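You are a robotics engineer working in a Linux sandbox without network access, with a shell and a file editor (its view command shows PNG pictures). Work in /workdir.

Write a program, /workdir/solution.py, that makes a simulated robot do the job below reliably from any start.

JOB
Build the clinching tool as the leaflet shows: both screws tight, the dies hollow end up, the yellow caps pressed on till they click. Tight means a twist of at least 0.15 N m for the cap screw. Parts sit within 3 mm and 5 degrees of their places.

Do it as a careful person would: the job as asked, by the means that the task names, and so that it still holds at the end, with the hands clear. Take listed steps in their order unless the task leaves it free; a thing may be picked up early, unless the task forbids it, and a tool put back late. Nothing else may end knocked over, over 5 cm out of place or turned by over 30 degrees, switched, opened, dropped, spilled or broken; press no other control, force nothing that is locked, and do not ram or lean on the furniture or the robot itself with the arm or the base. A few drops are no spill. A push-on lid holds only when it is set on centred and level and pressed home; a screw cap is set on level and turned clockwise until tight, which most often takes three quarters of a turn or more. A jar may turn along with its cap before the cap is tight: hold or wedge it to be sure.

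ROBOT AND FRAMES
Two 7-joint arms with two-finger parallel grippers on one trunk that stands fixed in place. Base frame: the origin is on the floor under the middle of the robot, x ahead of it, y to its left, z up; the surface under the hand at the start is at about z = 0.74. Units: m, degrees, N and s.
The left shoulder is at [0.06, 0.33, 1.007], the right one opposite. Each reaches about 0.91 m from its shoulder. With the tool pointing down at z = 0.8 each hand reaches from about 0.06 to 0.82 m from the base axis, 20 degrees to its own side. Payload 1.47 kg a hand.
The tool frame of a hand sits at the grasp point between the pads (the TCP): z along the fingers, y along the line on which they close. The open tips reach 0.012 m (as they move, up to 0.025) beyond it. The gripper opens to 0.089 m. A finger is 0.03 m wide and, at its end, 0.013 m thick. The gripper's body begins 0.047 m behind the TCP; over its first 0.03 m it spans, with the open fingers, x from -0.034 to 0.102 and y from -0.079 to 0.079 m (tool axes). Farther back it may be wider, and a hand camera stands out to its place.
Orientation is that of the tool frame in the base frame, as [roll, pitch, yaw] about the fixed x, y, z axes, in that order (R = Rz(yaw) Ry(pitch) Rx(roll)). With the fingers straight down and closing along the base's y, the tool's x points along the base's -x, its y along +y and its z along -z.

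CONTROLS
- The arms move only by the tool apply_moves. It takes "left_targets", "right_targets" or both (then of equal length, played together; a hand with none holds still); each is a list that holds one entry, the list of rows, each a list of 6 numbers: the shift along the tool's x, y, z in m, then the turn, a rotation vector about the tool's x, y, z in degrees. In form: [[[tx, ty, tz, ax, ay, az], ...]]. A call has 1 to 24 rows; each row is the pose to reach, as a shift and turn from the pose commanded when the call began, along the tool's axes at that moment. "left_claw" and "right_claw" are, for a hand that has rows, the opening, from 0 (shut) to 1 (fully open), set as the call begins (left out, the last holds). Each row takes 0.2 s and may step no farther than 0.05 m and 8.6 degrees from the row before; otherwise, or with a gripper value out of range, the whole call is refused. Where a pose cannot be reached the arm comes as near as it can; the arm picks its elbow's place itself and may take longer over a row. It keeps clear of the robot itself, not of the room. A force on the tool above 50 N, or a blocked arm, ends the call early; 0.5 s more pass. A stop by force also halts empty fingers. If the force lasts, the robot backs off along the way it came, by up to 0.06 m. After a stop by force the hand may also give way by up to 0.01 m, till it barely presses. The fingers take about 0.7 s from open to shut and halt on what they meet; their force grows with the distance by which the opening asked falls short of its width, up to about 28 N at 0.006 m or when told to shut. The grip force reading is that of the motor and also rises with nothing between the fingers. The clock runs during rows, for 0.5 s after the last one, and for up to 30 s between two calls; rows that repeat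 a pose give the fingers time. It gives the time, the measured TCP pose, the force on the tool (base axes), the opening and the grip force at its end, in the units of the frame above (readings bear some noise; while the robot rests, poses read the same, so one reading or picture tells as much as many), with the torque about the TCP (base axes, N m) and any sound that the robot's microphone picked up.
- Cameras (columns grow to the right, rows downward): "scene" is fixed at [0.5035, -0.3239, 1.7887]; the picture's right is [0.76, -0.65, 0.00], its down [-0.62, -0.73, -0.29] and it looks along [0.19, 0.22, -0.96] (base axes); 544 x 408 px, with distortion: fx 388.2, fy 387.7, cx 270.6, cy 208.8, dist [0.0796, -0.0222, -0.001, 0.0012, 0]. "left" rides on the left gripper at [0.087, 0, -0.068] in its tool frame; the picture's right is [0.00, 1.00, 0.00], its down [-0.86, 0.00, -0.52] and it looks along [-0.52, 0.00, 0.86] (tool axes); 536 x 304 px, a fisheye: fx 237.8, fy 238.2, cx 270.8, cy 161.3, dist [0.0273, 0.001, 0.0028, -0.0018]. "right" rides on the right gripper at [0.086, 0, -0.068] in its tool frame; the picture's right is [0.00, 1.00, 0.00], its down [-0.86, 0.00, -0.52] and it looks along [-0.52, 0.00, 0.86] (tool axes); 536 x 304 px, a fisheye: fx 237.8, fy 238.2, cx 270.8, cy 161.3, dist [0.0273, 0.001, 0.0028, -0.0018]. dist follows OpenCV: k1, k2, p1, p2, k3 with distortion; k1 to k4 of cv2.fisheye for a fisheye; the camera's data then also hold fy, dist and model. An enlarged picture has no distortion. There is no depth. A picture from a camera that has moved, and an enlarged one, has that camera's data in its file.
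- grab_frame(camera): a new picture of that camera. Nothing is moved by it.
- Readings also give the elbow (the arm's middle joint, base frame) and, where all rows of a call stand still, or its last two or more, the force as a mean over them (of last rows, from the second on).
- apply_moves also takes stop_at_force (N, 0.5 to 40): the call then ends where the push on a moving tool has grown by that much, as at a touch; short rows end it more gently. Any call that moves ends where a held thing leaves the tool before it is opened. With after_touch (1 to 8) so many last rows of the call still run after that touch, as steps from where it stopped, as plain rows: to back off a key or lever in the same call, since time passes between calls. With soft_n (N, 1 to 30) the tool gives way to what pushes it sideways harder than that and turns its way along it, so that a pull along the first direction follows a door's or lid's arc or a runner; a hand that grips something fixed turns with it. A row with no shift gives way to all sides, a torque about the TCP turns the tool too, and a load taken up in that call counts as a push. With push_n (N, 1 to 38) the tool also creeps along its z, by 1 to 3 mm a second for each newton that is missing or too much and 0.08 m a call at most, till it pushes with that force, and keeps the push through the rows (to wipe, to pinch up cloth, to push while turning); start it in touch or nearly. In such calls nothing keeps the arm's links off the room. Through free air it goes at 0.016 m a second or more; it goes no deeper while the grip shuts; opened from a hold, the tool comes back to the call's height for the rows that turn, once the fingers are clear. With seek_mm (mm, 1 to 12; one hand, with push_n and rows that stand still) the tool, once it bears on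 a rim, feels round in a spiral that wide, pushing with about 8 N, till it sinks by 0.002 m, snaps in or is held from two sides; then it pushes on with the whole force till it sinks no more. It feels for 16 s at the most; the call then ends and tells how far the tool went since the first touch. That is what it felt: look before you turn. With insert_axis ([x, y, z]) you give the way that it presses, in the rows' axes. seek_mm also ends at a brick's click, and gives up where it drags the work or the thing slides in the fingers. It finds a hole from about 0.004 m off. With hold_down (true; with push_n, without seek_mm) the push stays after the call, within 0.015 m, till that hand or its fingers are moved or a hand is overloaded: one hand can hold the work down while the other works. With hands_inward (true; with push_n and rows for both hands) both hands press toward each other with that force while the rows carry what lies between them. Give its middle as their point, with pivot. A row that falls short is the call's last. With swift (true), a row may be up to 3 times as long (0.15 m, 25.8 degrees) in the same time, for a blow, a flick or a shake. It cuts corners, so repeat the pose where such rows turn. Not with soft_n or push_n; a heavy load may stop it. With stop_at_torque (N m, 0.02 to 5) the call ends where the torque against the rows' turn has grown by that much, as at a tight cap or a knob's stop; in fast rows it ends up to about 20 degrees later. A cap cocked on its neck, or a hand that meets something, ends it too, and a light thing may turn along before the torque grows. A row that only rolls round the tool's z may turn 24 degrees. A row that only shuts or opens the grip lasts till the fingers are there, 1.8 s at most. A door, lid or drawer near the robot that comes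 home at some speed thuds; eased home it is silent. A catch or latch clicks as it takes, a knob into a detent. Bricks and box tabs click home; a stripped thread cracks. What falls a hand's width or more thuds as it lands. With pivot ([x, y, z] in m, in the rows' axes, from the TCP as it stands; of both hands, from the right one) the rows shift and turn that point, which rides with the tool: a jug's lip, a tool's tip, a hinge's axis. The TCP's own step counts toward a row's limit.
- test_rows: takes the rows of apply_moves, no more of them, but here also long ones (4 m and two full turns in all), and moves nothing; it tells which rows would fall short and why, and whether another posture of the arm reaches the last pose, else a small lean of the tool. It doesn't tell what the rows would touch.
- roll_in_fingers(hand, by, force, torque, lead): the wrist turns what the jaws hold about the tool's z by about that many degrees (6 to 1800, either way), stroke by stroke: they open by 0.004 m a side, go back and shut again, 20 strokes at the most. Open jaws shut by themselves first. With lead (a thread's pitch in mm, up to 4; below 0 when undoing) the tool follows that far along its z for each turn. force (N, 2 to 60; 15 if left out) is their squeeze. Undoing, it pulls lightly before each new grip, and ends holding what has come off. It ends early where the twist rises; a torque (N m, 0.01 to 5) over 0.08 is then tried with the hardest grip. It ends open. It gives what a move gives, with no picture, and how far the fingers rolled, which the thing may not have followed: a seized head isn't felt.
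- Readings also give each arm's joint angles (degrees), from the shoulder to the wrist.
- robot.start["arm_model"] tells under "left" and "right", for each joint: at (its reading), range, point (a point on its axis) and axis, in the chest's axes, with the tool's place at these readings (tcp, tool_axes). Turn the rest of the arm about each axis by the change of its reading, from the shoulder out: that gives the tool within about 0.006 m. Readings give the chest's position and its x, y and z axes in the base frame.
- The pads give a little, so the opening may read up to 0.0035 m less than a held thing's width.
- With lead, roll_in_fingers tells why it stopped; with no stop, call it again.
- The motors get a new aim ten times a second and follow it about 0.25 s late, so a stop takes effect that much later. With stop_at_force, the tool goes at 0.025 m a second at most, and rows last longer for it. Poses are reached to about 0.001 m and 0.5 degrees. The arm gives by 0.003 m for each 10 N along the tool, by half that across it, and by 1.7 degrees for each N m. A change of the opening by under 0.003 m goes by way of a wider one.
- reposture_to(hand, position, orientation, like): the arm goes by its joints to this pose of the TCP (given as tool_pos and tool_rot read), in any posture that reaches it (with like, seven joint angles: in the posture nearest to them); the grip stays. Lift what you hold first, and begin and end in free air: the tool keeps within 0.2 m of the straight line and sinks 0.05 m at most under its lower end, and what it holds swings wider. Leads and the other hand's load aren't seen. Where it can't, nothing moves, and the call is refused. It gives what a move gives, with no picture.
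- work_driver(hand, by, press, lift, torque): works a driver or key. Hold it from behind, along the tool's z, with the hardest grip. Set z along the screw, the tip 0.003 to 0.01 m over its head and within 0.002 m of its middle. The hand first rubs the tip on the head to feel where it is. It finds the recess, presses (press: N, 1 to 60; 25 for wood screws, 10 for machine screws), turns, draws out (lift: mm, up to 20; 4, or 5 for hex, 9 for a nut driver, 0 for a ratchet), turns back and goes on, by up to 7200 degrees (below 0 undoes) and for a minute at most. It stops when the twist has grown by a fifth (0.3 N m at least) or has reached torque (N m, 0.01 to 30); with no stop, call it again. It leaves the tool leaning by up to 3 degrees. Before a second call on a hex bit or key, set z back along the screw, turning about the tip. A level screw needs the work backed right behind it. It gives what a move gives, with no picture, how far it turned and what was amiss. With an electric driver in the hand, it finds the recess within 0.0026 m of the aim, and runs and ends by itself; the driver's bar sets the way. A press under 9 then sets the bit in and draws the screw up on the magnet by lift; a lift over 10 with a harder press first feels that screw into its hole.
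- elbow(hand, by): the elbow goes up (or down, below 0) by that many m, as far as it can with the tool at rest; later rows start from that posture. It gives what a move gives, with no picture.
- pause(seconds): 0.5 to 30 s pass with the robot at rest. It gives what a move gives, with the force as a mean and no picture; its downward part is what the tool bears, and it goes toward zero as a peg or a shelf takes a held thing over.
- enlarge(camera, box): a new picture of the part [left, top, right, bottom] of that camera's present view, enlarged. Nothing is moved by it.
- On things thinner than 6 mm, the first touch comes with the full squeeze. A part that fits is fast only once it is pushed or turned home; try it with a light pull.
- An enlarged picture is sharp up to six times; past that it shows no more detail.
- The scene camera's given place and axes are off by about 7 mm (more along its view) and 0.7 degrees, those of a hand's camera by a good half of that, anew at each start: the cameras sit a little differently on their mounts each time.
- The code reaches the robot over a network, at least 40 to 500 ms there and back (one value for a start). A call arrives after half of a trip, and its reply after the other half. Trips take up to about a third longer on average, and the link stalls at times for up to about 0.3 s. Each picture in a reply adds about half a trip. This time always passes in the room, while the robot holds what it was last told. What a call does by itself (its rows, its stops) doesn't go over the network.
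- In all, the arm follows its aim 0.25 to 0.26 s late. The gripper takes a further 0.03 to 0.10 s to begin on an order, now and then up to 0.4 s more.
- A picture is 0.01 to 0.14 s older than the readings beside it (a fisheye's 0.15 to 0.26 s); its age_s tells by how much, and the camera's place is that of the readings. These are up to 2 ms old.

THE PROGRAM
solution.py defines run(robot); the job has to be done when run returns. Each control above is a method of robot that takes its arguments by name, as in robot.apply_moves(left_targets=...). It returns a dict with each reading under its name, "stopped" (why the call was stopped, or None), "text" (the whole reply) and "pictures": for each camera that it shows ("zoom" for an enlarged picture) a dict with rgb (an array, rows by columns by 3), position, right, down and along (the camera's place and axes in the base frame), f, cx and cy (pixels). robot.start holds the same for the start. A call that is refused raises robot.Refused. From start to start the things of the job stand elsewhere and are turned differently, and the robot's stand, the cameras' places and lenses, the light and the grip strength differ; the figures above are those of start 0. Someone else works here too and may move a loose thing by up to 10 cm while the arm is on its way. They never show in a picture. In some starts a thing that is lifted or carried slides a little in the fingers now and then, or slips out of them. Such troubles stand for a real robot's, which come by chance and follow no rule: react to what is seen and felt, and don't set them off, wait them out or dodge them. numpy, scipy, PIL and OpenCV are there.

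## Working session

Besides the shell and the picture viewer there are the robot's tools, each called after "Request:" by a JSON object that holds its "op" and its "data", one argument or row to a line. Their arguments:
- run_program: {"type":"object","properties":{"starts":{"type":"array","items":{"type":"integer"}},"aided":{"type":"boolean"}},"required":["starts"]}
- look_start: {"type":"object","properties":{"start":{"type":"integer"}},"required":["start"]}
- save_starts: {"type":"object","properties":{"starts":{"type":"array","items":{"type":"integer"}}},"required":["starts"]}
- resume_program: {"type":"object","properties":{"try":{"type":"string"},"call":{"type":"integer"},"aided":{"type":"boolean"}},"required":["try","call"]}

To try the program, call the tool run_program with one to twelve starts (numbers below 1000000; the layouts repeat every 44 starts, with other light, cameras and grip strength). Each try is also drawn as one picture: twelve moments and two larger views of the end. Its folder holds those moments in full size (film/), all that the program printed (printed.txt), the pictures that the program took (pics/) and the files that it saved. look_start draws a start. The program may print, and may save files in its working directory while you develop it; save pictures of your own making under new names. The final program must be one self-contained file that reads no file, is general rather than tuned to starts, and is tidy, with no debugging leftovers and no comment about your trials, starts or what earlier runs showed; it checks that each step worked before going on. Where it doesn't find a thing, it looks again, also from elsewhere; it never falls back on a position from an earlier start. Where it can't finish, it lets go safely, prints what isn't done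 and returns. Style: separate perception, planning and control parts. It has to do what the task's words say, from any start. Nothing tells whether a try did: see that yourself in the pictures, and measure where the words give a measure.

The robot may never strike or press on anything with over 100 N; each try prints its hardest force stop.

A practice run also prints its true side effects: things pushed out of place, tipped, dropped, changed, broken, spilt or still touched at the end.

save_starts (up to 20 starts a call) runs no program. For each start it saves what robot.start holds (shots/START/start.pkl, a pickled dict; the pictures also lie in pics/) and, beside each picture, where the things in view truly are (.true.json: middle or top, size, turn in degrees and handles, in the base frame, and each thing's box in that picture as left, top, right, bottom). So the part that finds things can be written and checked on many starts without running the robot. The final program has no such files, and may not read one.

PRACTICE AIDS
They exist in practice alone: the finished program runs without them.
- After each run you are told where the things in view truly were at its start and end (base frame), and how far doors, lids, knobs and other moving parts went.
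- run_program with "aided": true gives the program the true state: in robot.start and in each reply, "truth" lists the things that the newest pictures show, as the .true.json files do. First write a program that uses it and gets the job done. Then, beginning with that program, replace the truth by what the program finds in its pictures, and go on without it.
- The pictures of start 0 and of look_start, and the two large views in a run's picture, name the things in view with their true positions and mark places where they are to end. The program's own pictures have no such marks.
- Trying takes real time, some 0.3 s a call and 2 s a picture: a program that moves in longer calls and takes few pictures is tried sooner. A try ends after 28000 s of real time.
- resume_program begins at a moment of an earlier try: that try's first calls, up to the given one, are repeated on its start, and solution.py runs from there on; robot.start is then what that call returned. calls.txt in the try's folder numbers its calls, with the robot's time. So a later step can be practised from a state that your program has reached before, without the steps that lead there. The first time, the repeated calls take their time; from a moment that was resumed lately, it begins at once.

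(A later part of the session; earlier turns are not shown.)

```bash
cd /workdir; cat src/b_models.py; cat tools/dev.py
```

```text
# ======================================================================================
# Models of the things
# ======================================================================================

TABLE, GREY, BEIGE, YELLOW, BLUE, RED = range(6)
TABLE_HEIGHT = 0.74


def slab(length, width, bottom, top, x=0.0, y=0.0):
    return Box((x - length / 2, y - width / 2, bottom), (x + length / 2, y + width / 2, top))


def bores(radius, xs, *faces):
    return [(radius, x, z, facing) for x in xs for z, facing in faces]


def both(x):
    return -x, x


@dataclass(eq=False)
class Kind:
    """A sort of thing. Its own z points up as it sits in the finished tool."""
    name: str
    shape: Shape
    colours: tuple
    rolls: tuple = (0,)         # the turns about its own x at which it can rest
    period: int = 180           # the turn about its own z that leaves it the same; 0 if it is round
    count: int = 1
    loose: bool = True


@dataclass(eq=False)
class Thing:
    kind: Kind
    pose: np.ndarray
    fitted: bool = False        # it is in its place in the tool

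    @property
    def centre(self):
        return mapped(self.pose, self.kind.shape.centre)


BASE_TOP, BLOCK_HEIGHT = 0.025, 0.018
SCREW_X, DIE_X, PILLAR_X = 0.040, 0.014, 0.084

BASE = Kind("base", Shape(
    [slab(0.28, 0.12, 0, 0.003), slab(0.23, 0.11, 0.003, BASE_TOP)]
    + [slab(0.08, 0.008, BASE_TOP, 0.031, y=y) for y in both(0.0244)],
    bores(0.0081, both(PILLAR_X), (BASE_TOP, 1)) + bores(0.004, both(SCREW_X), (BASE_TOP, 1))),
    (GREY,), loose=False)
LEAFLET = Kind("leaflet", Shape(
    [slab(0.42, 0.19, 0, 0.003),
     Box((-0.21, 0, 0), (0.21, 0.003, 0.305), frame((0, -0.0965, 0.0015)) @ turn("x", -30))]),
    (BEIGE, GREY), period=360, loose=False)
RACK = Kind("rack", Shape([slab(0.262, 0.049, 0, 0.003), slab(0.23, 0.049, 0.003, 0.02)]), (BEIGE,), loose=False)
REST = Kind("rest", Shape([slab(0.15, 0.068, 0, 0.003)] + [slab(0.016, 0.065, 0.003, 0.025, x) for x in both(0.056)]),
            (BEIGE,), loose=False)
HOLDER = Kind("key holder", Shape([slab(0.063, 0.032, 0, 0.003), slab(0.03, 0.03, 0.003, 0.045)],
                                  bores(0.0042, [0], (0.045, 1))), (BEIGE,), loose=False)
KEY = Kind("hex key", Shape([Cylinder(0.0033, 0, 0.116), slab(0.084, 0.018, 0.116, 0.134)]), (RED,), (0, 87))
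BLOCK = Kind("die block", Shape(
    [slab(0.108, 0.04, 0, BLOCK_HEIGHT)],
    bores(0.0044, both(SCREW_X), (0, -1), (BLOCK_HEIGHT, 1)) + bores(0.0083, both(DIE_X), (0, -1), (BLOCK_HEIGHT, 1))),
    (GREY,), (0, 90))
SCREW = Kind("cap screw", Shape([Cylinder(0.0038, 0, 0.024), Cylinder(0.0065, 0.024, 0.032)],
                                bores(0.0036, [0], (0.032, 1))), (GREY,), (0, 35, 83, 180), 0, 2)
DIE = Kind("die", Shape([Cylinder(0.008, 0, 0.03)], bores(0.0045, [0], (0.03, 1))), (YELLOW, BEIGE), (0, 90, 180), 0, 2)
PILLAR = Kind("pillar", Shape([Cylinder(0.008, 0, 0.02), Cylinder(0.016, 0.02, 0.025), Cylinder(0.008, 0.025, 0.0965),
                               Cylinder(0.005, 0.103, 0.104)]), (GREY,), (0, 96), 0, 2)
SPRING = Kind("spring", Shape([Cylinder(0.0155, 0, 0.044)], bores(0.0086, [0], (0, -1), (0.044, 1))),
              (BLUE,), (0, 90), 0, 2)
PLATE = Kind("punch plate", Shape(
    [slab(0.208, 0.044, 0, 0.016), Cylinder(0.011, 0.016, 0.046)]
    + [Cylinder(0.0053, -0.006, 0, x) for x in both(DIE_X)] + [Cylinder(0.0025, -0.014, -0.006, x) for x in both(DIE_X)],
    bores(0.0085, both(PILLAR_X), (0, -1), (0.016, 1))), (GREY,), (0, 36, 90, 111))
CAP = Kind("cap", Shape([Cylinder(0.013, 0, 0.0195)], bores(0.008, [0], (0, -1))), (YELLOW,), (0, 90, 180), 0, 2)


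# The gripper, in the tool's axes.
FULL_GAP, PAD_WIDTH, PAD_LENGTH = 0.0889, 0.03, 0.04
CAMERA_PLACE = np.array([0.0865, 0.0, -0.0678])


def fingertip(gap):
    """How far the tips reach beyond the TCP at an opening."""
    return np.sqrt(0.055 ** 2 - (gap / 2 - 0.0089) ** 2) - 0.03


@lru_cache(maxsize=None)
def gripper(gap):
    half, tip = gap / 2, fingertip(gap)
    fingers = [Box((-0.015, s * half, tip - PAD_LENGTH), (0.015, s * (half + 0.013), tip)) for s in both(1)]
    knuckles = [Box((-0.016, s * half, -0.047), (0.016, s * (half + 0.033), tip - PAD_LENGTH)) for s in both(1)]
    body = [slab(0.072, 0.11, -0.16, -0.047), slab(0.016, 0.162, -0.09, -0.045), slab(0.09, 0.09, -0.3, -0.16),
            slab(0.057, 0.04, -0.122, -0.08, x=-0.0285)]
    camera = [slab(0.085, 0.036, -0.13, -0.06, x=0.0725)]
    return fingers + knuckles + body + camera


@lru_cache(maxsize=None)
def gripper_in_view(gap):
    return Kind("gripper", Shape(gripper(gap)[:6]), (GREY,), loose=False)


import sys,glob,pickle,json,time,types
import numpy as np, cv2
sys.path.insert(0,'/workdir/tools')
def source(): return ''.join(open(f).read() for f in sorted(glob.glob('/workdir/src/*.py')))
open('/workdir/tmp/sol.py','w').write(source())
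sys.path.insert(0,'/workdir/tmp')
import sol as S
from scipy.spatial.transform import Rotation as Rot
np.set_printoptions(precision=4,suppress=True,linewidth=170)
def tool(r,h): return S.frame(r[h+'_tool_pos'],Rot.from_euler('xyz',r[h+'_tool_rot'],degrees=True).as_matrix())
def oldviews(run,cams=None):
    cams=cams or {h:S.Camera() for h in ('left','right')}; out=[]
    for e in pickle.load(open(f'/workdir/runs/{run}/log.pkl','rb')):
        if e[0]=='pic' and e[1]!='scene':
            _,h,tag,pic,r=e; v=S.View(pic,cams[h],tool(r,h),r[h+'_finger_gap']); v.tag=tag; v.h=h; out.append(v)
    return out
PAL=np.array([[0,90,0],[160,160,160],[150,200,255],[0,255,255],[255,60,0],[0,0,255]],np.uint8)
def pic(v,things=(),sc=1,others=None):
    im=cv2.resize(np.clip(255*(v.image[...,::-1]/255)**0.8,0,255).astype(np.uint8),None,fx=sc,fy=sc,interpolation=cv2.INTER_CUBIC if sc>1 else cv2.INTER_AREA)
    for t in things:
        for u in v.outline(t,[o for o in (things if others is None else others) if o is not t])[1]:
            a,b=np.round((u+0.5)*sc-0.5).astype(int)
            if sc>=2: cv2.circle(im,(a,b),1,(255,0,255),-1)
            else: im[min(b,im.shape[0]-1),min(a,im.shape[1]-1)]=(255,0,255)
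    return im
def crop(v,t,things=(),size=260,pad=1.4):
    c=v.project(t.centre); r=int(max(12,pad*t.kind.shape.radius*v.focal/np.linalg.norm(t.centre-S.origin(v.pose)))); sc=size/(2*r)
    M=np.array([[sc,0,size/2-c[0]*sc],[0,sc,size/2-c[1]*sc]])
    im=cv2.warpAffine(np.clip(255*(v.image[...,::-1]/255)**0.8,0,255).astype(np.uint8),M,(size,size),flags=cv2.INTER_CUBIC)
    for u in v.outline(t,[o for o in things if o is not t])[1]: cv2.circle(im,tuple(np.round(M@[*u,1]).astype(int)),1,(255,0,255),-1)
    return im
def sheet(ims,cols,name='/workdir/tmp/a.png'):
    ims=list(ims)
    while len(ims)%cols: ims.append(ims[0]*0)
    cv2.imwrite(name,np.vstack([np.hstack(ims[i:i+cols]) for i in range(0,len(ims),cols)]))
def truth(s):
    th={}
    for c in ['scene','left','right']:
        for t in json.load(open(f'/workdir/shots/{s}/pics/000_{c}.true.json'))['things']: th[(t['name'],tuple(t['centre']))]=t
    return list(th.values())
```

```bash
cd /workdir; cat src/c_perception.py
```

```text
# ======================================================================================
# Perception: fits the models' edges to the pictures of the hand cameras
# ======================================================================================

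TABLE_TINT = np.array([0.856, 1.0, 0.882], np.float32)      # the bench's green under white light


class Camera:
    """What has been learnt about one hand's camera."""

    def __init__(self):
        self.mount = frame()        # its true pose, seen from its stated one
        self.balance = None         # gains that take out its colour cast


class View:
    """An enlarged picture, with the pose and opening of the hand that took it."""

    def __init__(self, picture, camera, tool, gap):
        self.camera, self.tool = camera, tool
        self.focal, self.middle = picture["f"], np.array([picture["cx"], picture["cy"]])
        left, _, right = np.linalg.svd(np.stack([picture[k] for k in ("right", "down", "along")], 1))
        self.stated = frame(mapped(tool, CAMERA_PLACE), left @ right)
        self.fingers = Thing(gripper_in_view(round(gap, 3)), tool)
        self.image = cv2.GaussianBlur(np.asarray(picture["rgb"], np.float32), (0, 0), 0.8)
        self.size = np.array(self.image.shape[1::-1])
        self._fields = {}
        if camera.balance is None:
            camera.balance = TABLE_TINT / self._table_colour()

    @property
    def pose(self):
        return self.stated @ self.camera.mount

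    def project(self, points):
        seen = mapped(inverse(self.pose), points)
        return seen[..., :2] / np.maximum(seen[..., 2:], 1e-3) * self.focal + self.middle

    def contains(self, pixels, margin=3):
        return np.all((pixels >= margin) & (pixels < self.size - 1 - margin), -1)

    def at(self, layer, pixels):
        index = np.clip(pixels + 0.5, 0, self.size - 1).astype(np.int32)
        return layer[index[..., 1], index[..., 0]]

    def on_plane(self, pixels, height):
        rays = np.c_[(pixels - self.middle) / self.focal, np.ones(len(pixels))] @ axes(self.pose).T
        return origin(self.pose) + rays * (height - self.pose[2, 3]) / np.minimum(rays[:, 2:], -1e-3)

    def _table_colour(self):
        x, y = np.meshgrid(np.arange(0.45, 0.85, 0.01), np.arange(-0.45, 0.45, 0.01))
        pixels = self.project(np.c_[x.ravel(), y.ravel(), np.full(x.size, TABLE_HEIGHT)])
        colours = self.at(self.image, pixels[self.contains(pixels)]) + 1
        green = colours[:, 1] / (colours[:, 0] + colours[:, 2])
        colour = np.median(colours[green > np.median(green)], 0)
        return colour / colour[1]

    @cached_property
    def labels(self):
        """The colour class of every pixel."""
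        red, green, blue = cv2.split(np.log(self.image * self.camera.balance + 6))
        warm, cool = red - green, blue - green
        labels = np.full(warm.shape, GREY, np.uint8)
        labels[(warm < -0.065) & (cool < -0.045)] = TABLE
        labels[(warm > 0) & (warm - cool > 0.085)] = BEIGE
        labels[(cool < -0.45) & (warm > -0.15)] = YELLOW
        labels[(cool > 0.18) & (cool - warm > 0.35)] = BLUE
        labels[(warm > 0.6) & (cool > -0.5)] = RED
        return labels

    @cached_property
    def edges(self):
        """Thin edges: how sure each is, and the cosine and sine of twice its normal's angle."""
        shade = np.sqrt(self.image + 10) * 20
        dx, dy = (cv2.Sobel(shade, cv2.CV_32F, *order, scale=1 / 8) for order in ((1, 0), (0, 1)))
        cosine, sine = np.mean(dx * dx - dy * dy, 2), np.mean(2 * dx * dy, 2)
        power = np.hypot(cosine, sine) + 1e-6
        normal = np.arctan2(sine, cosine) / 2
        rows, columns = np.indices(power.shape, np.float32)
        beside = [cv2.remap(power, columns + s * np.cos(normal), rows + s * np.sin(normal), cv2.INTER_LINEAR)
                  for s in both(1)]
        floor = max(2.0, 5 * np.sqrt(np.median(power)))
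        sure = np.where((power > np.maximum(*beside)) & (power > floor ** 2 / 4), power / (power + floor ** 2), 0)
        return np.dstack([sure, sure * cosine / power, sure * sine / power]).astype(np.float32)

    def field(self, blur):
        """The edges' directions, smeared so that a near miss still scores."""
        if blur not in self._fields:
            self._fields[blur] = cv2.GaussianBlur(self.edges[..., 1:], (0, 0), blur) * np.float32(2.3 * blur)
        return self._fields[blur]

    def silhouette(self, things, grow=0):
        mask = np.zeros(self.image.shape[:2], np.uint8)
        for thing in things:
            for solid in thing.kind.shape.solids:
                corners = np.clip(self.project(mapped(thing.pose, solid.hull)), -20000, 20000)
                cv2.fillConvexPoly(mask, cv2.convexHull(np.round(corners).astype(np.int32)), 1)
        return cv2.dilate(mask, np.ones((2 * grow + 1,) * 2, np.uint8)) > 0

    def sees(self, points, things):
        """Which points are in the picture and hidden neither by the things nor by the fingers."""
        seen = self.contains(self.project(points))
        eye, middle = origin(self.pose), points.mean(0)
        spread = np.linalg.norm(points - middle, axis=1).max()
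        for thing in [self.fingers, *things]:
            along = np.clip((thing.centre - middle) @ (eye - middle) / np.sum((eye - middle) ** 2), 0, 1)
            if np.linalg.norm(thing.centre - middle - along * (eye - middle)) < thing.kind.shape.radius + spread:
                back = inverse(thing.pose)
                seen[seen] = ~thing.kind.shape.hides(mapped(back, points[seen]), mapped(back, eye))
        return seen

    def outline(self, thing, others):
        """The visible edge points of a thing, their pixels, and the edges' normals there."""
        eye = mapped(inverse(thing.pose), origin(self.pose))
        points, directions, facing = thing.kind.shape.outline(eye[None])
        points, directions = mapped(thing.pose, points[0]), directions @ axes(thing.pose).T
        keep = facing[0] & (np.abs(angle(directions, points - origin(self.pose)) - 90) < 75)
        if keep.any():
            keep[keep] = self.sees(points[keep], [thing, *others])
        pixels = self.project(points[keep])
        along = unit(self.project(points[keep] + 1e-4 * directions[keep]) - pixels)
        return points[keep], pixels, along[:, ::-1] * [-1, 1]

    def nearest_edges(self, pixels, normals, reach):
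        """How far along each normal the likeliest edge lies, and how sure that edge is."""
        steps = np.arange(-reach - 1, reach + 1.1, 0.5)
        lines = pixels[:, None] + steps[:, None] * normals[:, None]
        along = normals[:, None, ::-1] * [-1, 1]
        profile = sum(cv2.remap(self.image, (lines + k * along).astype(np.float32), None, cv2.INTER_LINEAR,
                                borderMode=cv2.BORDER_REPLICATE) for k in (-1.5, 0, 1.5)) / 3
        slope = np.linalg.norm(profile[:, 2:] - profile[:, :-2], axis=2)
        before, here, after, steps = slope[:, :-2], slope[:, 1:-1], slope[:, 2:], steps[2:-2]
        merit = ((here >= before) & (here > after)) * np.sqrt(here) * np.exp(-0.5 * (steps / (0.8 * reach)) ** 2)
        best = np.arange(len(pixels)), merit.argmax(1)
        bend = np.minimum(before[best] - 2 * here[best] + after[best], -1e-6)
        offsets = steps[best[1]] + np.clip(0.25 * (before[best] - after[best]) / bend, -0.5, 0.5)
        return offsets, (merit[best] > 0) * here[best] ** 2 / (here[best] ** 2 + 3.5 ** 2)


def rough_scores(kind, poses, views, blur, samples=60):
    """How well each of many poses matches the pictures' edges, with nothing taken as hidden."""
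    every = max(1, (len(kind.shape.creases) + len(kind.shape.flanks)) // samples) | 1
    total, count = np.zeros(len(poses)), np.zeros(len(poses))
    centres = mapped(poses, kind.shape.centre)
    for view in views:
        margin = -0.5 * kind.shape.radius * view.focal / np.linalg.norm(centres.mean(0) - origin(view.pose))
        within = np.flatnonzero(view.contains(view.project(centres), margin))
        for chunk in np.array_split(within, len(within) // 1000 + 1):
            local = inverse(view.pose) @ poses[chunk]
            points, directions, facing = kind.shape.outline(origin(inverse(local)), every)
            points, directions = mapped(local, points), directions @ axes(local).swapaxes(1, 2)
            flat = points[..., :2] / np.maximum(points[..., 2:], 1e-3)
            dx, dy = np.moveaxis(directions[..., :2] - flat * directions[..., 2:], -1, 0)
            pixels = flat * view.focal + view.middle
            facing &= view.contains(pixels)
            cosine, sine = np.moveaxis(view.at(view.field(blur), pixels), -1, 0)
            agree = (cosine * (dy * dy - dx * dx) - sine * 2 * dx * dy) / (dx * dx + dy * dy + 0.02)
            total[chunk] += np.sum(np.minimum(agree, 1) * facing, 1)
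            count[chunk] += facing.sum(1)
    return total / (count + 0.2 * samples)


def climb(thing, views, spread, basis=np.eye(3), blurs=(5, 5, 3, 3, 1.5)):
    """Moves a thing to the best of random nearby poses, in ever smaller steps."""
    chance = np.random.default_rng(0)
    for step, blur in enumerate(blurs):
        twists = chance.normal(size=(400, 6)) * spread * 0.6 ** step
        twists[0] = 0
        poses = twisted(thing.pose, (twists.reshape(-1, 2, 3) @ basis.T).reshape(-1, 6), thing.centre)
        thing.pose = poses[np.argmax(rough_scores(thing.kind, poses, views, blur, 100))]


def refine(thing, views, others, spread, basis=np.eye(3), reaches=(5, 3, 2, 2)):
    """Fits a thing's pose to the edges. It is expected within the spread (three shifts and three
    turns along the basis) of where it was. Returns the information that the edges hold on it."""
    weight = np.kron(np.eye(2), basis) / np.asarray(spread)
    prior, moved, information = weight @ weight.T, np.zeros(6), np.zeros((6, 6))
    for reach in reaches:
        slopes, offsets, sure = [], [], []
        for view in views:
            points, pixels, normals = view.outline(thing, others)
            if len(points):
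                seen = mapped(inverse(view.pose), points)
                pull = np.c_[normals, -np.sum(normals * seen[:, :2], 1) / seen[:, 2]] * view.focal / seen[:, 2:]
                pull = pull @ axes(view.pose).T
                slopes.append(np.c_[pull, np.radians(np.cross(points - thing.centre, pull))])
                for found, values in zip((offsets, sure), view.nearest_edges(pixels, normals, reach)):
                    found.append(values)
        if not slopes:
            break
        slopes, offsets, sure = map(np.concatenate, (slopes, offsets, sure))
        step = np.zeros(6)
        for scale in np.array([3, 2, 1, 1, 1]) * max(0.35, reach / 6):
            trust = sure / (1 + ((offsets - slopes @ step) / scale) ** 2)
            information = slopes.T @ (slopes * trust[:, None])
            step = np.linalg.solve(information + prior, slopes.T @ (trust * offsets) - prior @ moved)
        thing.pose, moved = twisted(thing.pose, step, thing.centre), moved + step
    return information


def quality(thing, views, others):
    """From 0 to 1: how well the pictures bear a thing out. None if they hardly show its place."""
    shape, found, tinted = thing.kind.shape, [], []
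    for view in views:
        points, pixels, normals = view.outline(thing, others)
        if len(points):
            slack = max(1.0, 0.0004 * view.focal / np.linalg.norm(thing.centre - origin(view.pose)))
            doubled = np.stack([normals[:, 0] ** 2 - normals[:, 1] ** 2, 2 * normals[:, 0] * normals[:, 1]], 1)
            near = view.at(view.edges, pixels[:, None] + np.linspace(-slack, slack, 5)[:, None] * normals[:, None])
            agree = np.sum(near[..., 1:] * doubled[:, None], -1)
            found.append(np.max(np.where(agree > 0.6 * near[..., 0], near[..., 0], 0), 1))
            skin = mapped(thing.pose, shape.skin[:, 0])
            skin = skin[angle(shape.skin[:, 1] @ axes(thing.pose).T, origin(view.pose) - skin) < 70]
            labels = view.at(view.labels, view.project(skin[view.sees(skin, [thing, *others])]))
            tinted.append(np.isin(labels, thing.kind.colours) + 0.4 * (labels == TABLE) * (GREY in thing.kind.colours))
    if sum(map(len, found)) < 0.12 * len(shape.creases) or not sum(map(len, tinted)):
        return None
    return np.concatenate(found).mean() * min(1, np.concatenate(tinted).mean() / 0.55)


def table_outline(views):
    """The convex outline of the bench top, in the plan."""
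    x, y = np.meshgrid(np.arange(0.1, 1.4, 0.01), np.arange(-1, 1, 0.01))
    grid = np.dstack([x, y, np.full(x.shape, TABLE_HEIGHT)])
    green = np.zeros(x.shape, np.uint8)
    for view in views:
        pixels = view.project(grid)
        solid = cv2.morphologyEx(np.uint8(view.labels == TABLE), cv2.MORPH_OPEN, np.ones((7, 7), np.uint8))
        green |= view.at(solid, pixels) & view.contains(pixels)
    _, patches, sizes, _ = cv2.connectedComponentsWithStats(green)
    largest = 1 + np.argmax(sizes[1:, cv2.CC_STAT_AREA])
    return cv2.convexHull(grid[patches == largest, :2].astype(np.float32))[:, 0].astype(float)


def inside(outline, points):
    """How far within a convex outline the points lie, in the plan."""
    inward = unit(np.roll(outline, -1, 0) - outline)[:, ::-1] * [-1, 1]
    return np.min(points[..., :2] @ inward.T - np.sum(outline * inward, 1), -1)


def resting(kind, roll, yaws, level):
    """Poses of a thing that lies on a level surface, with its middle over the frame's origin."""
    poses = turn("z", yaws) @ turn("x", roll)
    lift = level - mapped(turn("x", roll), kind.shape.hull)[:, 2].min()
    return shifted(poses, lift * UP - mapped(poses, kind.shape.centre) * [1, 1, 0])


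def guesses(kind, views, known, where, level):
    """Poses at which a thing of this kind would cover pixels that nothing known accounts for."""
    pitch = np.clip(kind.shape.radius / 22, 0.002, 0.014)
    layers = []
    for view in views:
        likely = np.isin(view.labels, kind.colours)
        if GREY in kind.colours:
            likely |= cv2.dilate(np.uint8(view.edges[..., 0] > 0.7), np.ones((5, 5), np.uint8)) > 0
        likely = cv2.morphologyEx(np.uint8(likely), cv2.MORPH_CLOSE, np.ones((7, 7), np.uint8)) > 0
        masking = [thing for thing in known if mapped(thing.pose, thing.kind.shape.hull)[:, 2].max() > level + 0.002]
        hidden = view.silhouette([view.fingers, *masking], 3)
        layers.append(np.where(hidden, np.nan, likely).astype(np.float32))

    def agreement(points):
        votes, voters = 0, 0
        for view, layer in zip(views, layers):
            pixels = view.project(points)
            vote = np.where(view.contains(pixels), view.at(layer, pixels), np.nan)
            votes, voters = votes + np.nansum(vote, -1), voters + np.isfinite(vote).sum(-1)
        return votes / (voters + 0.1 * points.shape[-2])

    probes = kind.shape.skin[::len(kind.shape.skin) // 14, 0]
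    for roll in kind.rolls:
        span = 360 if roll % 180 else kind.period or 1
        stances = resting(kind, roll, np.arange(0, span, np.degrees(2 * pitch / kind.shape.radius)), level)
        height = mapped(stances[0], kind.shape.centre)[2]
        spots = np.concatenate([view.on_plane(np.argwhere(layer == 1)[:, ::-1], height)
                                for view, layer in zip(views, layers)])
        cells = np.unique(np.round(spots[:, :2] / pitch) @ [1, 1j])
        spots = np.c_[cells.real * pitch, cells.imag * pitch, np.full(len(cells), height)]
        spots = spots[where(spots)]
        spots = spots[agreement(spots[:, None]) > 0.6]
        if len(spots):
            spots = spots[::len(spots) * len(stances) // 150000 + 1] * [1, 1, 0]
            cover = agreement((mapped(stances, probes) + spots[:, None, None]).astype(np.float32)).ravel()
            best = np.argsort(-cover)[:6000]
            spot, stance = np.divmod(best[cover[best] > 0.45], len(stances))
            if len(spot):
                yield shifted(stances[stance], spots[spot])


def settle(thing, views, others, level):
    """Refines a rough pose, and uses that things which stand or lie on a surface touch it."""
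    shape = thing.kind.shape
    if thing.kind.loose:
        sway = min(10, np.degrees(0.012 / shape.radius))
        climb(thing, views, np.array([0.002, 0.002, 0.001 + shape.radius / 20, sway, sway, 3]))
        refine(thing, views, others, [0.005, 0.005, 0.003, sway, sway, 10], reaches=(3, 2, 2))
        end = np.copysign(UP, z_axis(thing.pose))
        if angle(z_axis(thing.pose), end) > np.degrees(0.0025 / shape.radius):
            return
        thing.pose = twisted(thing.pose, np.r_[0, 0, 0, swing(z_axis(thing.pose), end)], thing.centre)
        above = mapped(thing.pose, shape.hull)[:, 2].min() - level
        if abs(above) > 0.002:
            return
        thing.pose = shifted(thing.pose, -above * UP)
    else:
        climb(thing, views, np.array([1, 1, 0, 0, 0, 0]) * shape.radius / 30 + [0, 0, 0, 0, 0, 2])
    refine(thing, views, others, [0.005, 0.005, 1e-5, 0.001, 0.001, 10], reaches=(3, 2))


def search(kind, views, known, where, level, tries=4):
    """The best supported thing of a kind on a level surface, and its quality."""
    rough = []
    for poses in guesses(kind, views, known, where, level):
        scores = rough_scores(kind, poses, views, 3 if kind.shape.radius > 0.04 else 1.5)
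        centres = mapped(poses, kind.shape.centre)
        for _ in range(tries):
            best = np.argmax(scores)
            rough.append((scores[best], Thing(kind, poses[best])))
            scores[np.linalg.norm(centres - centres[best], axis=1) < 0.25 * kind.shape.radius] = -1
    rough.sort(key=lambda entry: -entry[0])
    results = [(0, None)]
    for score, thing in rough[:tries + len(kind.rolls)]:
        if score > max(0.05, 0.5 * rough[0][0]):
            near = [view for view in views if view.contains(view.project(thing.centre), -40)]
            settle(thing, near, known, level)
            results.append((quality(thing, near, known) or 0, thing))
    return max(results, key=lambda entry: entry[0])


def calibrate(base, views, others):
    """Finds the base's pose and how each camera truly sits, from several views of the base."""
    cameras = list(dict.fromkeys(view.camera for view in views))
    for reaches in ((24, 16, 10, 6, 3, 2), (6, 3, 2), (2, 2)):
        size = 6 + 6 * len(cameras)
        normal = np.diag(np.r_[0.02, 0.02, 0.003, 0.01, 0.01, 5, np.tile([0.004] * 3 + [0.6] * 3, len(cameras))] ** -2.0)
        target = np.zeros(size)
        for view in views:
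            seen = Thing(BASE, base.pose)
            information = refine(seen, [view], others, [0.01, 0.01, 0.01, 1.5, 1.5, 3], reaches=reaches)
            offset = np.r_[seen.centre - base.centre, rotation_vector(axes(seen.pose) @ axes(base.pose).T)]
            # A camera that sits otherwise than assumed shows the base moved the opposite way.
            lever = np.radians(np.cross(np.eye(3), base.centre - origin(view.pose))).T
            mounting = np.block([[np.eye(3), lever], [np.zeros((3, 3)), np.eye(3)]]) @ np.kron(np.eye(2), axes(view.pose))
            design = np.zeros((6, size))
            column = 6 + 6 * cameras.index(view.camera)
            design[:, :6], design[:, column:column + 6] = np.eye(6), -mounting
            jitter = mounting @ np.diag(np.repeat([0.00015, 0.02], 3) ** 2) @ mounting.T
            weight = information @ np.linalg.inv(np.eye(6) + jitter @ information)
            normal += design.T @ weight @ design
            target += design.T @ weight @ offset
        step = np.linalg.solve(normal, target)
        base.pose = twisted(base.pose, step[:6], base.centre)
        for camera, change in zip(cameras, step[6:].reshape(-1, 6)):
            camera.mount = camera.mount @ frame(change[:3], rotation(change[3:]))
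```

```bash
cd /workdir; cat tools/explib.py; cat tools/tab.py; python3 tools/tab.py 0 14 | head -60; ls runs | tr '\n' ' '
```

```text
import numpy as np, time, os, pickle
from scipy.spatial.transform import Rotation as Rot
def pose(r,h):
    return np.array(r[h+'_tool_pos']), Rot.from_euler('xyz',r[h+'_tool_rot'],degrees=True).as_matrix()
def ori(yaw,tilt=0):
    return (Rot.from_euler('z',yaw,degrees=True)*Rot.from_euler('x',180,degrees=True)*Rot.from_euler('y',tilt,degrees=True)).as_matrix()
CAM=np.array([0.087,0,-0.068]); ALONG=np.array([-0.517,0,0.856])
class X:
    def __init__(s,robot):
        s.robot=robot; s.r=robot.start; s.cmd={h:pose(s.r,h) for h in('left','right')}; s.log=[]
    def rep(s,h,p,R):
        s.r=s.robot.reposture_to(hand=h,position=list(p),orientation=list(Rot.from_matrix(R).as_euler('xyz',degrees=True)))
        s.cmd[h]=(np.array(p),R)
    def go(s,h,p,R=None,claw=None,hold=0,step=0.04,tag='',**kw):
        p0,R0=s.cmd[h]; p=np.array(p,float)
        if R is None: R=R0
        d=R0.T@(p-p0); w=Rot.from_matrix(R0.T@R).as_rotvec(degrees=True)
        n=min(24-hold,max(1,int(np.ceil(max(np.linalg.norm(d)/step,np.linalg.norm(w)/8)))))
        rows=[list(d*k/n)+list(w*k/n) for k in range(1,n+1)]
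        rows+=[rows[-1]]*hold
        a={h+'_targets':[rows]}
        if claw is not None: a[h+'_claw']=claw
        s.r=r=s.robot.apply_moves(**a,**kw)
        s.cmd[h]=(p,R)
        s.show(h,'go %s %d'%(tag,n))
        if r['stopped']: s.cmd[h]=pose(r,h)
        return r
    def show(s,h,tag):
        r=s.r; p,R=s.cmd[h]; p1,R1=pose(r,h)
        extra={k:v for k,v in r.items() if not k.startswith(('left_','right_','chest')) and k not in('text','truth','pictures','clock','stopped')}
        print(tag,h[0],'t',r['clock'],'pos',p1,'err',np.round((p1-p)*1000,1),np.round(Rot.from_matrix(R1@R.T).as_rotvec(degrees=True),2),'F',r[h+'_wrist_force'],r[h+'_ft_torque'],'gap',r[h+'_finger_gap'],r[h+'_grasp_force'],r['stopped'] or '',extra or '')
        s.log.append((tag,h,p,R,{k:v for k,v in r.items() if k!='pictures'}))
    def pause(s,h,t):
        s.r=s.robot.pause(seconds=t); s.show(h,'pause')
    def view(s,h,target,yaw,tilt,dist,half=90,tag=''):
        R=ori(yaw,tilt); p=np.array(target)-dist*R@ALONG-R@CAM
        s.go(h,p,R,hold=2,tag=tag)
        return s.zoom(h,[270-half,161-half,270+half,161+half],tag)
    def zoom(s,h,box,tag=''):
        q=s.robot.enlarge(camera=h,box=box)
        s.log.append(('pic',h,tag,q['pictures']['zoom'],{k:v for k,v in s.r.items() if k!='pictures'}))
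        return q
    def save(s):
        pickle.dump(s.log,open('log.pkl','wb'))
def tip(gap): return 0.012+np.sqrt(0.055**2-(gap/2-0.0089)**2)-0.042
class Y(X):
    def show(s,h,tag):
        r=s.r; p,R=s.cmd[h]; p1,R1=pose(r,h)
        extra={k:v for k,v in r.items() if not k.startswith(('left_','right_','chest')) and 'allow a turn' not in k and k not in('text','truth','pictures','clock','stopped')}
        if any('out of reach' in k for k in extra): s.cmd[h]=pose(r,h)
        print(tag,h[0],'t%.0f'%r['clock'],'%.4f %.4f %.4f'%tuple(p1),'e %.1f %.1f %.1f'%tuple((p1-p)*1000),'| %.1f %.1f %.1f'%tuple(Rot.from_matrix(R1@R.T).as_rotvec(degrees=True)),'F %.1f %.1f %.1f'%tuple(r[h+'_wrist_force']),'T %.2f %.2f %.2f'%tuple(r[h+'_ft_torque']),'g %.1f %.0f'%(r[h+'_finger_gap']*1000,r[h+'_grasp_force']),(r['stopped'] or '')[:150].replace('the force on the tool changed by as much as was asked; the commanded pose now lies on the row','F')[:90],{k:str(v)[:150] for k,v in extra.items() if not k.startswith('stopped')} or '') if (not s.quiet or r['stopped'] or extra) else None
        s.log.append((tag,h,p,R,{k:v for k,v in r.items() if k!='pictures'}))
    quiet=False
    def trim(s,h,p,R,n=4,tol=0.00025):
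        q=s.quiet; s.quiet=True; es=[]
        for k in range(n):
            p1,R1=pose(s.r,h); e=np.array(p)-p1; es.append(round(float(np.linalg.norm(e[:2]))*1000,1))
            if np.linalg.norm(e[:2])<tol and abs(e[2])<0.0006: break
            s.go(h,s.cmd[h][0]+e,R@R1.T@s.cmd[h][1],hold=1,tag=' trim%.1f'%(np.linalg.norm(e[:2])*1000))
        s.quiet=q; print('  trimmed',es,np.round((pose(s.r,h)[0]-p)*1000,1))
    def rel(s,h,d,**kw): return s.go(h,s.cmd[h][0]+d,**kw)
    def claw(s,h,gap,hold=3): return s.rel(h,np.zeros(3),claw=gap/0.0889,hold=hold,tag='claw')
    def pick(s,h,xy,z,yaw,gap,tilt=0):
        R=ori(yaw,tilt); s.quiet=True
        p=s.cmd[h][0]; s.go(h,[p[0],p[1],0.94]); s.go(h,[*xy,0.94],R,claw=gap/0.0889)
        s.go(h,[*xy,z+0.01],hold=1); s.go(h,[*xy,z],hold=1); s.trim(h,[*xy,z],R,n=2,tol=0.0004)
        s.claw(h,0); s.pp=pose(s.r,h); s.quiet=False; s.rel(h,[0,0,0.03],hold=2,tag='lift'); s.quiet=True; s.go(h,[*xy,0.94]); s.quiet=False
    def shot(s,h,tag): s.zoom(h,[170,104,370,304],tag)
    def pushrows(s,h,n=5,**kw):
        s.r=s.robot.apply_moves(**{h+'_targets':[[[0]*6]*n]},**kw); s.show(h,'push'); s.cmd[h]=pose(s.r,h)
    def like(s,h,p,R):
        az=np.degrees(np.arctan2(p[1]-(0.33 if h=='left' else -0.33),p[0]-0.06))
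        s.r=s.robot.reposture_to(hand=h,position=list(p),orientation=list(Rot.from_matrix(R).as_euler('xyz',degrees=True)),like=[-az if h=='left' else az,-15,0,115,0,80,0])
        s.cmd[h]=(np.array(p),R); print(s.r[h+'_joint angles'],s.r['clock'])

    def spin(s,h,deg,dz=0,rate=24,hold=0,**kw):
        n=int(np.ceil(abs(deg)/rate)); rows=[[0,0,dz*k/n,0,0,deg*k/n] for k in range(1,n+1)]; rows+=[rows[-1]]*hold
        s.r=s.robot.apply_moves(**{h+'_targets':[rows]},**kw)
        p,R=s.cmd[h]; s.cmd[h]=(p+R[:,2]*dz,R@Rot.from_euler('z',deg,degrees=True).as_matrix())
        s.show(h,'spin j7=%.0f'%s.r[h+'_joint angles'][6])
        if s.r['stopped']: s.cmd[h]=(s.cmd[h][0],pose(s.r,h)[1])
    def over(s,h,p,R,up=0.003):
        s.quiet=True; s.go(h,[*p[:2],max(0.94,p[2]+0.03)],R); s.go(h,p+[0,0,up+0.01],hold=1); s.go(h,p+[0,0,up],hold=2); s.trim(h,p+[0,0,up],R); s.quiet=False
import json,sys,pickle,glob
import numpy as np
for s in map(int,sys.argv[1:]):
    th={}
    for c in ['scene','left','right']:
        for t in json.load(open(f'shots/{s}/pics/000_{c}.true.json'))['things']:
            th[(t['name'],tuple(t['centre']))]=t
    st=pickle.load(open(f'shots/{s}/start.pkl','rb'))
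    sc=st['pictures']['scene']
    print('==',s,len(th),'cam',np.round(sc['position'],2),'f',sc['f'],'chest',np.round(st['chest position'],3), 'L',st['left_tool_pos'][:2], 'R', st['right_tool_pos'][:2])
    line=''
    for k in sorted(th):
        t=th[k]
        line+=f"{t['name'].split()[-1][:5]}({t['centre'][0]:.2f},{t['centre'][1]:.2f}"+(f" z{t['centre'][2]} T{t['tilt']}" if t['tilt']>1 else '')+(f" y{t['yaw']:.0f}" if t['name'] in('die block','punch plate','t-handle hex key') else '')+') '
    print('  ',line)
== 0 13 cam [ 0.5  -0.32  1.79] f 388.2 chest [0.    0.    1.007] L [0.3877, 0.0548] R [0.4806, -0.2913]
   screw(0.77,0.03) screw(0.89,0.19) die(0.57,0.17) die(0.60,-0.04) block(0.71,0.28 y-107) sprin(0.59,-0.17) sprin(0.60,-0.27) pilla(0.60,0.07) pilla(0.60,0.27) plate(0.85,-0.22 y67) cap(0.59,-0.50) cap(0.64,-0.33) key(0.69,-0.53 y-90) 
== 14 14 cam [0.05 0.22 2.13] f 547.3 chest [-0.    -0.     1.007] L [0.4418, 0.1385] R [0.3822, -0.261]
   screw(0.35,0.35) screw(0.37,0.25) die(0.28,0.33) die(0.51,0.23) block(0.73,0.37 y-148) sprin(0.33,-0.05) sprin(0.48,-0.28) pilla(0.61,0.49) pilla(0.66,0.28) leafl(0.74,0.02) plate(0.49,-0.18 z0.76 T111 y3) cap(0.32,-0.31) cap(0.41,-0.29) key(0.44,-0.38 y-90) 
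002_start0 003_start1 003_start14 004_start14 005_start14 006_start14 007_start14 008_start14 009_start14 010_start14 011_start14 012_start14 013_start14 014_start14 015_start0 015_start1 015_start12 015_start13 015_start17 015_start19 015_start2 015_start3 015_start5 015_start6 015_start7 015_start9 
```

View /workdir/start0/pics/000_scene.png

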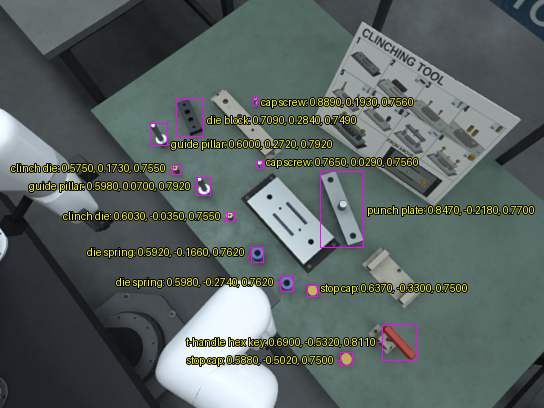

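```bash
cd /workdir; python3 tools/tab.py 1 2 3 4 5 6 7 8 9 10 11 12 13 15 16 17 18 19 | grep -v == ; cat shots/0/pics/000_scene.true.json | head -c 1500; ls shots/0/pics; cat runs/014_start14/printed.txt | head -40
```

```text
   screw(0.50,0.36) screw(0.60,0.40 z0.755 T33) die(0.37,0.57) die(0.69,0.34) block(0.39,0.36 y-110) sprin(0.50,-0.22) sprin(0.60,0.10) pilla(0.34,0.16) pilla(0.66,0.24) plate(0.46,-0.04 z0.776 T12 y-58) cap(0.34,-0.03) cap(0.34,0.05) key(0.44,-0.28 y-90) 
   screw(0.77,0.25) screw(0.78,0.32) die(0.48,0.13) die(0.89,0.37) block(0.74,0.14 y66) sprin(0.45,-0.07) sprin(0.48,-0.19) pilla(0.47,0.33) pilla(0.56,0.24) plate(0.75,-0.26 y95) cap(0.74,-0.07) cap(0.76,0.03) key(0.59,-0.33 y-90) 
   screw(0.34,0.09) screw(0.64,-0.01) die(0.48,0.38) die(0.50,0.25) block(0.71,0.24 y-83) sprin(0.43,-0.19) sprin(0.71,-0.14) pilla(0.37,0.29) pilla(0.65,0.54) plate(0.59,-0.13 y90) cap(0.41,-0.13) cap(0.75,0.10) key(0.49,-0.33 y-90) 
   screw(0.60,0.45) screw(0.74,0.37) die(0.45,0.22) die(0.62,0.58) block(0.55,0.34 y-125) sprin(0.43,-0.02) sprin(0.61,-0.30) pilla(0.63,0.53) pilla(0.71,0.13) plate(0.60,-0.04 z0.775 T12 y53) cap(0.45,0.08) cap(0.73,0.01) key(0.54,-0.28 y-90) 
   screw(0.26,0.30) screw(0.58,0.03) die(0.26,0.34) die(0.33,0.39) block(0.39,0.24 y13) sprin(0.41,-0.21) sprin(0.60,-0.12) pilla(0.54,0.01) pilla(0.57,0.09) leafl(0.76,0.11) plate(0.29,-0.27 y64) cap(0.27,-0.03) cap(0.58,-0.06) key(0.39,-0.38 y-90) 
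   screw(0.31,0.20) screw(0.66,0.42) die(0.58,0.48) die(0.61,0.38) block(0.29,0.52 y167) sprin(0.26,0.18) sprin(0.51,-0.02) pilla(0.45,0.50) pilla(0.66,0.60) leafl(0.80,0.18) plate(0.55,0.19 y-109) cap(0.29,-0.03) cap(0.36,-0.04) key(0.39,-0.23 y-90) 
   screw(0.56,0.17) screw(0.62,0.36) die(0.35,0.53) die(0.60,0.23) block(0.44,0.46 y-39) sprin(0.37,-0.06) sprin(0.45,-0.08) pilla(0.34,0.39) pilla(0.49,0.35) plate(0.62,-0.27 z0.766 T41 y-114) cap(0.34,-0.11) cap(0.49,-0.23) key(0.44,-0.28 y-90) 
   screw(0.64,0.26) screw(0.65,0.37) die(0.30,0.17) die(0.45,0.32) block(0.41,0.48 y3) sprin(0.34,0.09) sprin(0.76,-0.17) pilla(0.47,0.24) pilla(0.67,0.48) leafl(0.81,0.14) plate(0.54,-0.08 y-95) cap(0.31,-0.16) cap(0.72,-0.11) key(0.44,-0.33 y-90) 
   screw(0.53,0.24 z0.745 T82) screw(0.74,0.31) die(0.36,0.31) die(0.44,0.34) block(0.40,0.19 y-6) sprin(0.37,-0.15) sprin(0.66,-0.18) pilla(0.39,0.37) pilla(0.42,0.28) leafl(0.83,-0.06) plate(0.58,-0.40 z0.766 T36 y171) cap(0.38,-0.26) cap(0.50,-0.21) key(0.44,-0.38 y-90) 
   screw(0.40,0.43) screw(0.54,0.21) die(0.48,0.41) die(0.52,0.57) block(0.38,0.30 y164) sprin(0.29,-0.10) sprin(0.46,-0.13) pilla(0.35,0.45) pilla(0.36,0.37) leafl(0.76,0.04) plate(0.61,0.13 y-88) cap(0.31,0.00) cap(0.33,0.11) key(0.44,-0.28 y-90) 
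   screw(0.58,0.18) screw(0.65,0.42) die(0.36,0.23) die(0.46,0.26) block(0.65,0.20 y-68) sprin(0.35,-0.14) sprin(0.62,0.04) pilla(0.30,0.19) pilla(0.53,0.52) leafl(0.84,0.05) plate(0.63,-0.31 z0.77 T22 y170) cap(0.35,-0.30) cap(0.64,-0.09) key(0.44,-0.38 y-90) 
   screw(0.56,0.38) screw(0.73,0.39) die(0.41,0.52) die(0.42,0.58) block(0.41,0.38 y-146) sprin(0.26,-0.20) sprin(0.27,0.16) pilla(0.27,0.30) pilla(0.59,0.13) plate(0.54,-0.09 z0.768 T26 y149) cap(0.38,-0.18) cap(0.53,0.13) key(0.39,-0.28 y-90) 
   screw(0.34,0.10 z0.745 T82) screw(0.50,0.10 z0.745 T81) die(0.32,0.29) die(0.52,0.12) block(0.66,0.36 y179) sprin(0.30,-0.27) sprin(0.31,0.06) pilla(0.38,0.34) pilla(0.38,0.46) leafl(0.80,-0.04) plate(0.59,-0.17 z0.766 T36 y110) cap(0.29,-0.04) cap(0.50,0.03) key(0.39,-0.33 y-90) 
   screw(0.33,0.16) screw(0.52,0.25) die(0.30,0.60) die(0.58,0.27) block(0.70,0.45 y-123) sprin(0.46,-0.04) sprin(0.51,0.15) pilla(0.31,0.50) pilla(0.42,0.36) plate(0.60,0.10 y-87) cap(0.29,-0.22) cap(0.60,-0.10) key(0.39,-0.23 y-90) 
   screw(0.48,0.21) screw(0.66,-0.03) die(0.51,0.27) die(0.51,0.47) block(0.42,0.17 y-77) sprin(0.57,-0.21) sprin(0.72,-0.14) pilla(0.49,0.38) pilla(0.65,0.51) plate(0.76,-0.31 y2) cap(0.42,-0.21) cap(0.48,-0.03) key(0.54,-0.38 y-90) 
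   screw(0.56,0.13) screw(0.66,0.44) die(0.27,0.07) die(0.37,0.21) block(0.30,0.24 y83) sprin(0.60,-0.23) sprin(0.63,-0.38) pilla(0.37,0.26) pilla(0.61,0.28) plate(0.37,-0.19 z0.76 T111 y-178) cap(0.52,0.06) cap(0.52,-0.16) key(0.39,-0.38 y-90) 
   screw(0.49,-0.05) screw(0.49,0.30) die(0.24,0.25) die(0.34,0.22) block(0.28,0.09 y11) sprin(0.28,-0.03) sprin(0.40,-0.25) pilla(0.36,0.30) pilla(0.43,0.38) plate(0.46,-0.17 z0.76 T111 y-179) cap(0.28,-0.25) cap(0.59,-0.19) key(0.39,-0.38 y-90) 
   screw(0.44,0.34) screw(0.69,0.10) die(0.46,0.40) die(0.52,0.34) block(0.54,0.22 y4) sprin(0.48,-0.16) sprin(0.56,-0.26) pilla(0.45,0.48) pilla(0.73,-0.01) plate(0.74,-0.26 z0.766 T36 y-96) cap(0.39,0.06) cap(0.43,-0.12) key(0.54,-0.38 y-90) 
{"time_s": 0.0, "things": [{"name": "die block", "centre": [0.709, 0.284, 0.749], "size": [0.108, 0.04, 0.018], "yaw": -107.0, "tilt": 0, "foot_top_z": [0.74, 0.758], "box": [176, 99, 203, 136]}, {"name": "clinch die", "centre": [0.575, 0.173, 0.755], "size": [0.016, 0.016, 0.03], "yaw": -177.0, "tilt": 0, "foot_top_z": [0.74, 0.77], "box": [172, 165, 180, 174]}, {"name": "guide pillar", "centre": [0.598, 0.07, 0.792], "size": [0.032, 0.032, 0.104], "yaw": 39.0, "tilt": 0, "foot_top_z": [0.74, 0.844], "box": [197, 177, 210, 195]}, {"name": "die spring", "centre": [0.598, -0.274, 0.762], "size": [0.031, 0.031, 0.044], "yaw": 130.0, "tilt": 0, "foot_top_z": [0.74, 0.784], "box": [280, 276, 293, 291]}, {"name": "clinch die", "centre": [0.603, -0.035, 0.755], "size": [0.016, 0.016, 0.03], "yaw": -15.0, "tilt": 0, "foot_top_z": [0.74, 0.77], "box": [227, 212, 234, 221]}, {"name": "guide pillar", "centre": [0.6, 0.272, 0.792], "size": [0.032, 0.032, 0.104], "yaw": 131.0, "tilt": 0, "foot_top_z": [0.74, 0.844], "box": [150, 123, 167, 145]}, {"name": "die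 spring", "centre": [0.592, -0.166, 0.762], "size": [0.031, 0.031, 0.044], "yaw": -144.0, "tilt": 0, "foot_top_z": [0.74, 0.784], "box": [251, 247, 263, 262]}, {"name": "punch plate", "centre": [0.847, -0.218, 0.77], "size": [0.208, 0.044, 0.06], "yaw": 67.0, "tilt": 0, "foot_top_z": [0.74, 0.8], "box": [320, 171, 363, 247]}, {"name": "cap screw", "centre": [0.889, 0.193, 0.756], "size": [0.013, 0.013, 0.032], "yaw": -172.0, "tilt": 000_left.json
000_left.png
000_left.true.json
000_right.json
000_right.png
000_right.true.json
000_scene.json
000_scene.png
000_scene.true.json
pause r t223 0.4938 -0.2061 0.7694 e -0.2 0.1 0.0 | -0.1 -0.0 -0.0 F -0.1 -0.4 2.1 T 0.03 -0.01 -0.02 g 22.1 28  
go lift 1 r t225 0.4936 -0.2062 0.7720 e -0.2 -0.1 -2.4 | -0.3 0.1 -0.0 F 0.2 -0.5 -5.2 T -0.16 0.02 0.04 g 22.1 28  
go lift 1 r t227 0.4935 -0.2066 0.7787 e -0.3 -0.5 -0.7 | -0.3 0.1 -0.0 F -0.2 0.4 -5.0 T -0.15 -0.02 0.00 g 22.1 27  
go lift 1 r t229 0.4938 -0.2063 0.7845 e 0.0 -0.2 0.1 | -0.3 0.1 -0.0 F -1.2 0.7 -4.0 T -0.11 -0.04 -0.03 g 22.1 28  
go lift 1 r t231 0.4938 -0.2057 0.7894 e 0.0 0.4 0.0 | -0.3 0.1 -0.0 F 0.1 0.9 -4.9 T -0.14 -0.06 -0.01 g 22.1 29  
go lift 1 r t234 0.4945 -0.2058 0.7942 e 0.7 0.3 -0.2 | -0.3 0.1 -0.0 F -0.4 -0.9 -4.7 T -0.17 -0.03 -0.01 g 22.1 28  
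go lift 1 r t236 0.4944 -0.2057 0.7989 e 0.6 0.4 -0.5 | -0.3 0.1 -0.0 F -1.1 -0.7 -4.4 T -0.15 -0.02 0.01 g 22.1 28  
pause r t242 0.4944 -0.2057 0.7989 e 0.6 0.4 -0.5 | -0.3 0.1 -0.0 F -0.6 0.0 -4.2 T -0.16 -0.01 0.01 g 22.1 28  
pause r t248 0.4944 -0.2057 0.7989 e 0.6 0.4 -0.5 | -0.3 0.1 -0.0 F -0.4 -0.5 -4.9 T -0.15 0.02 -0.02 g 22.1 28  
```

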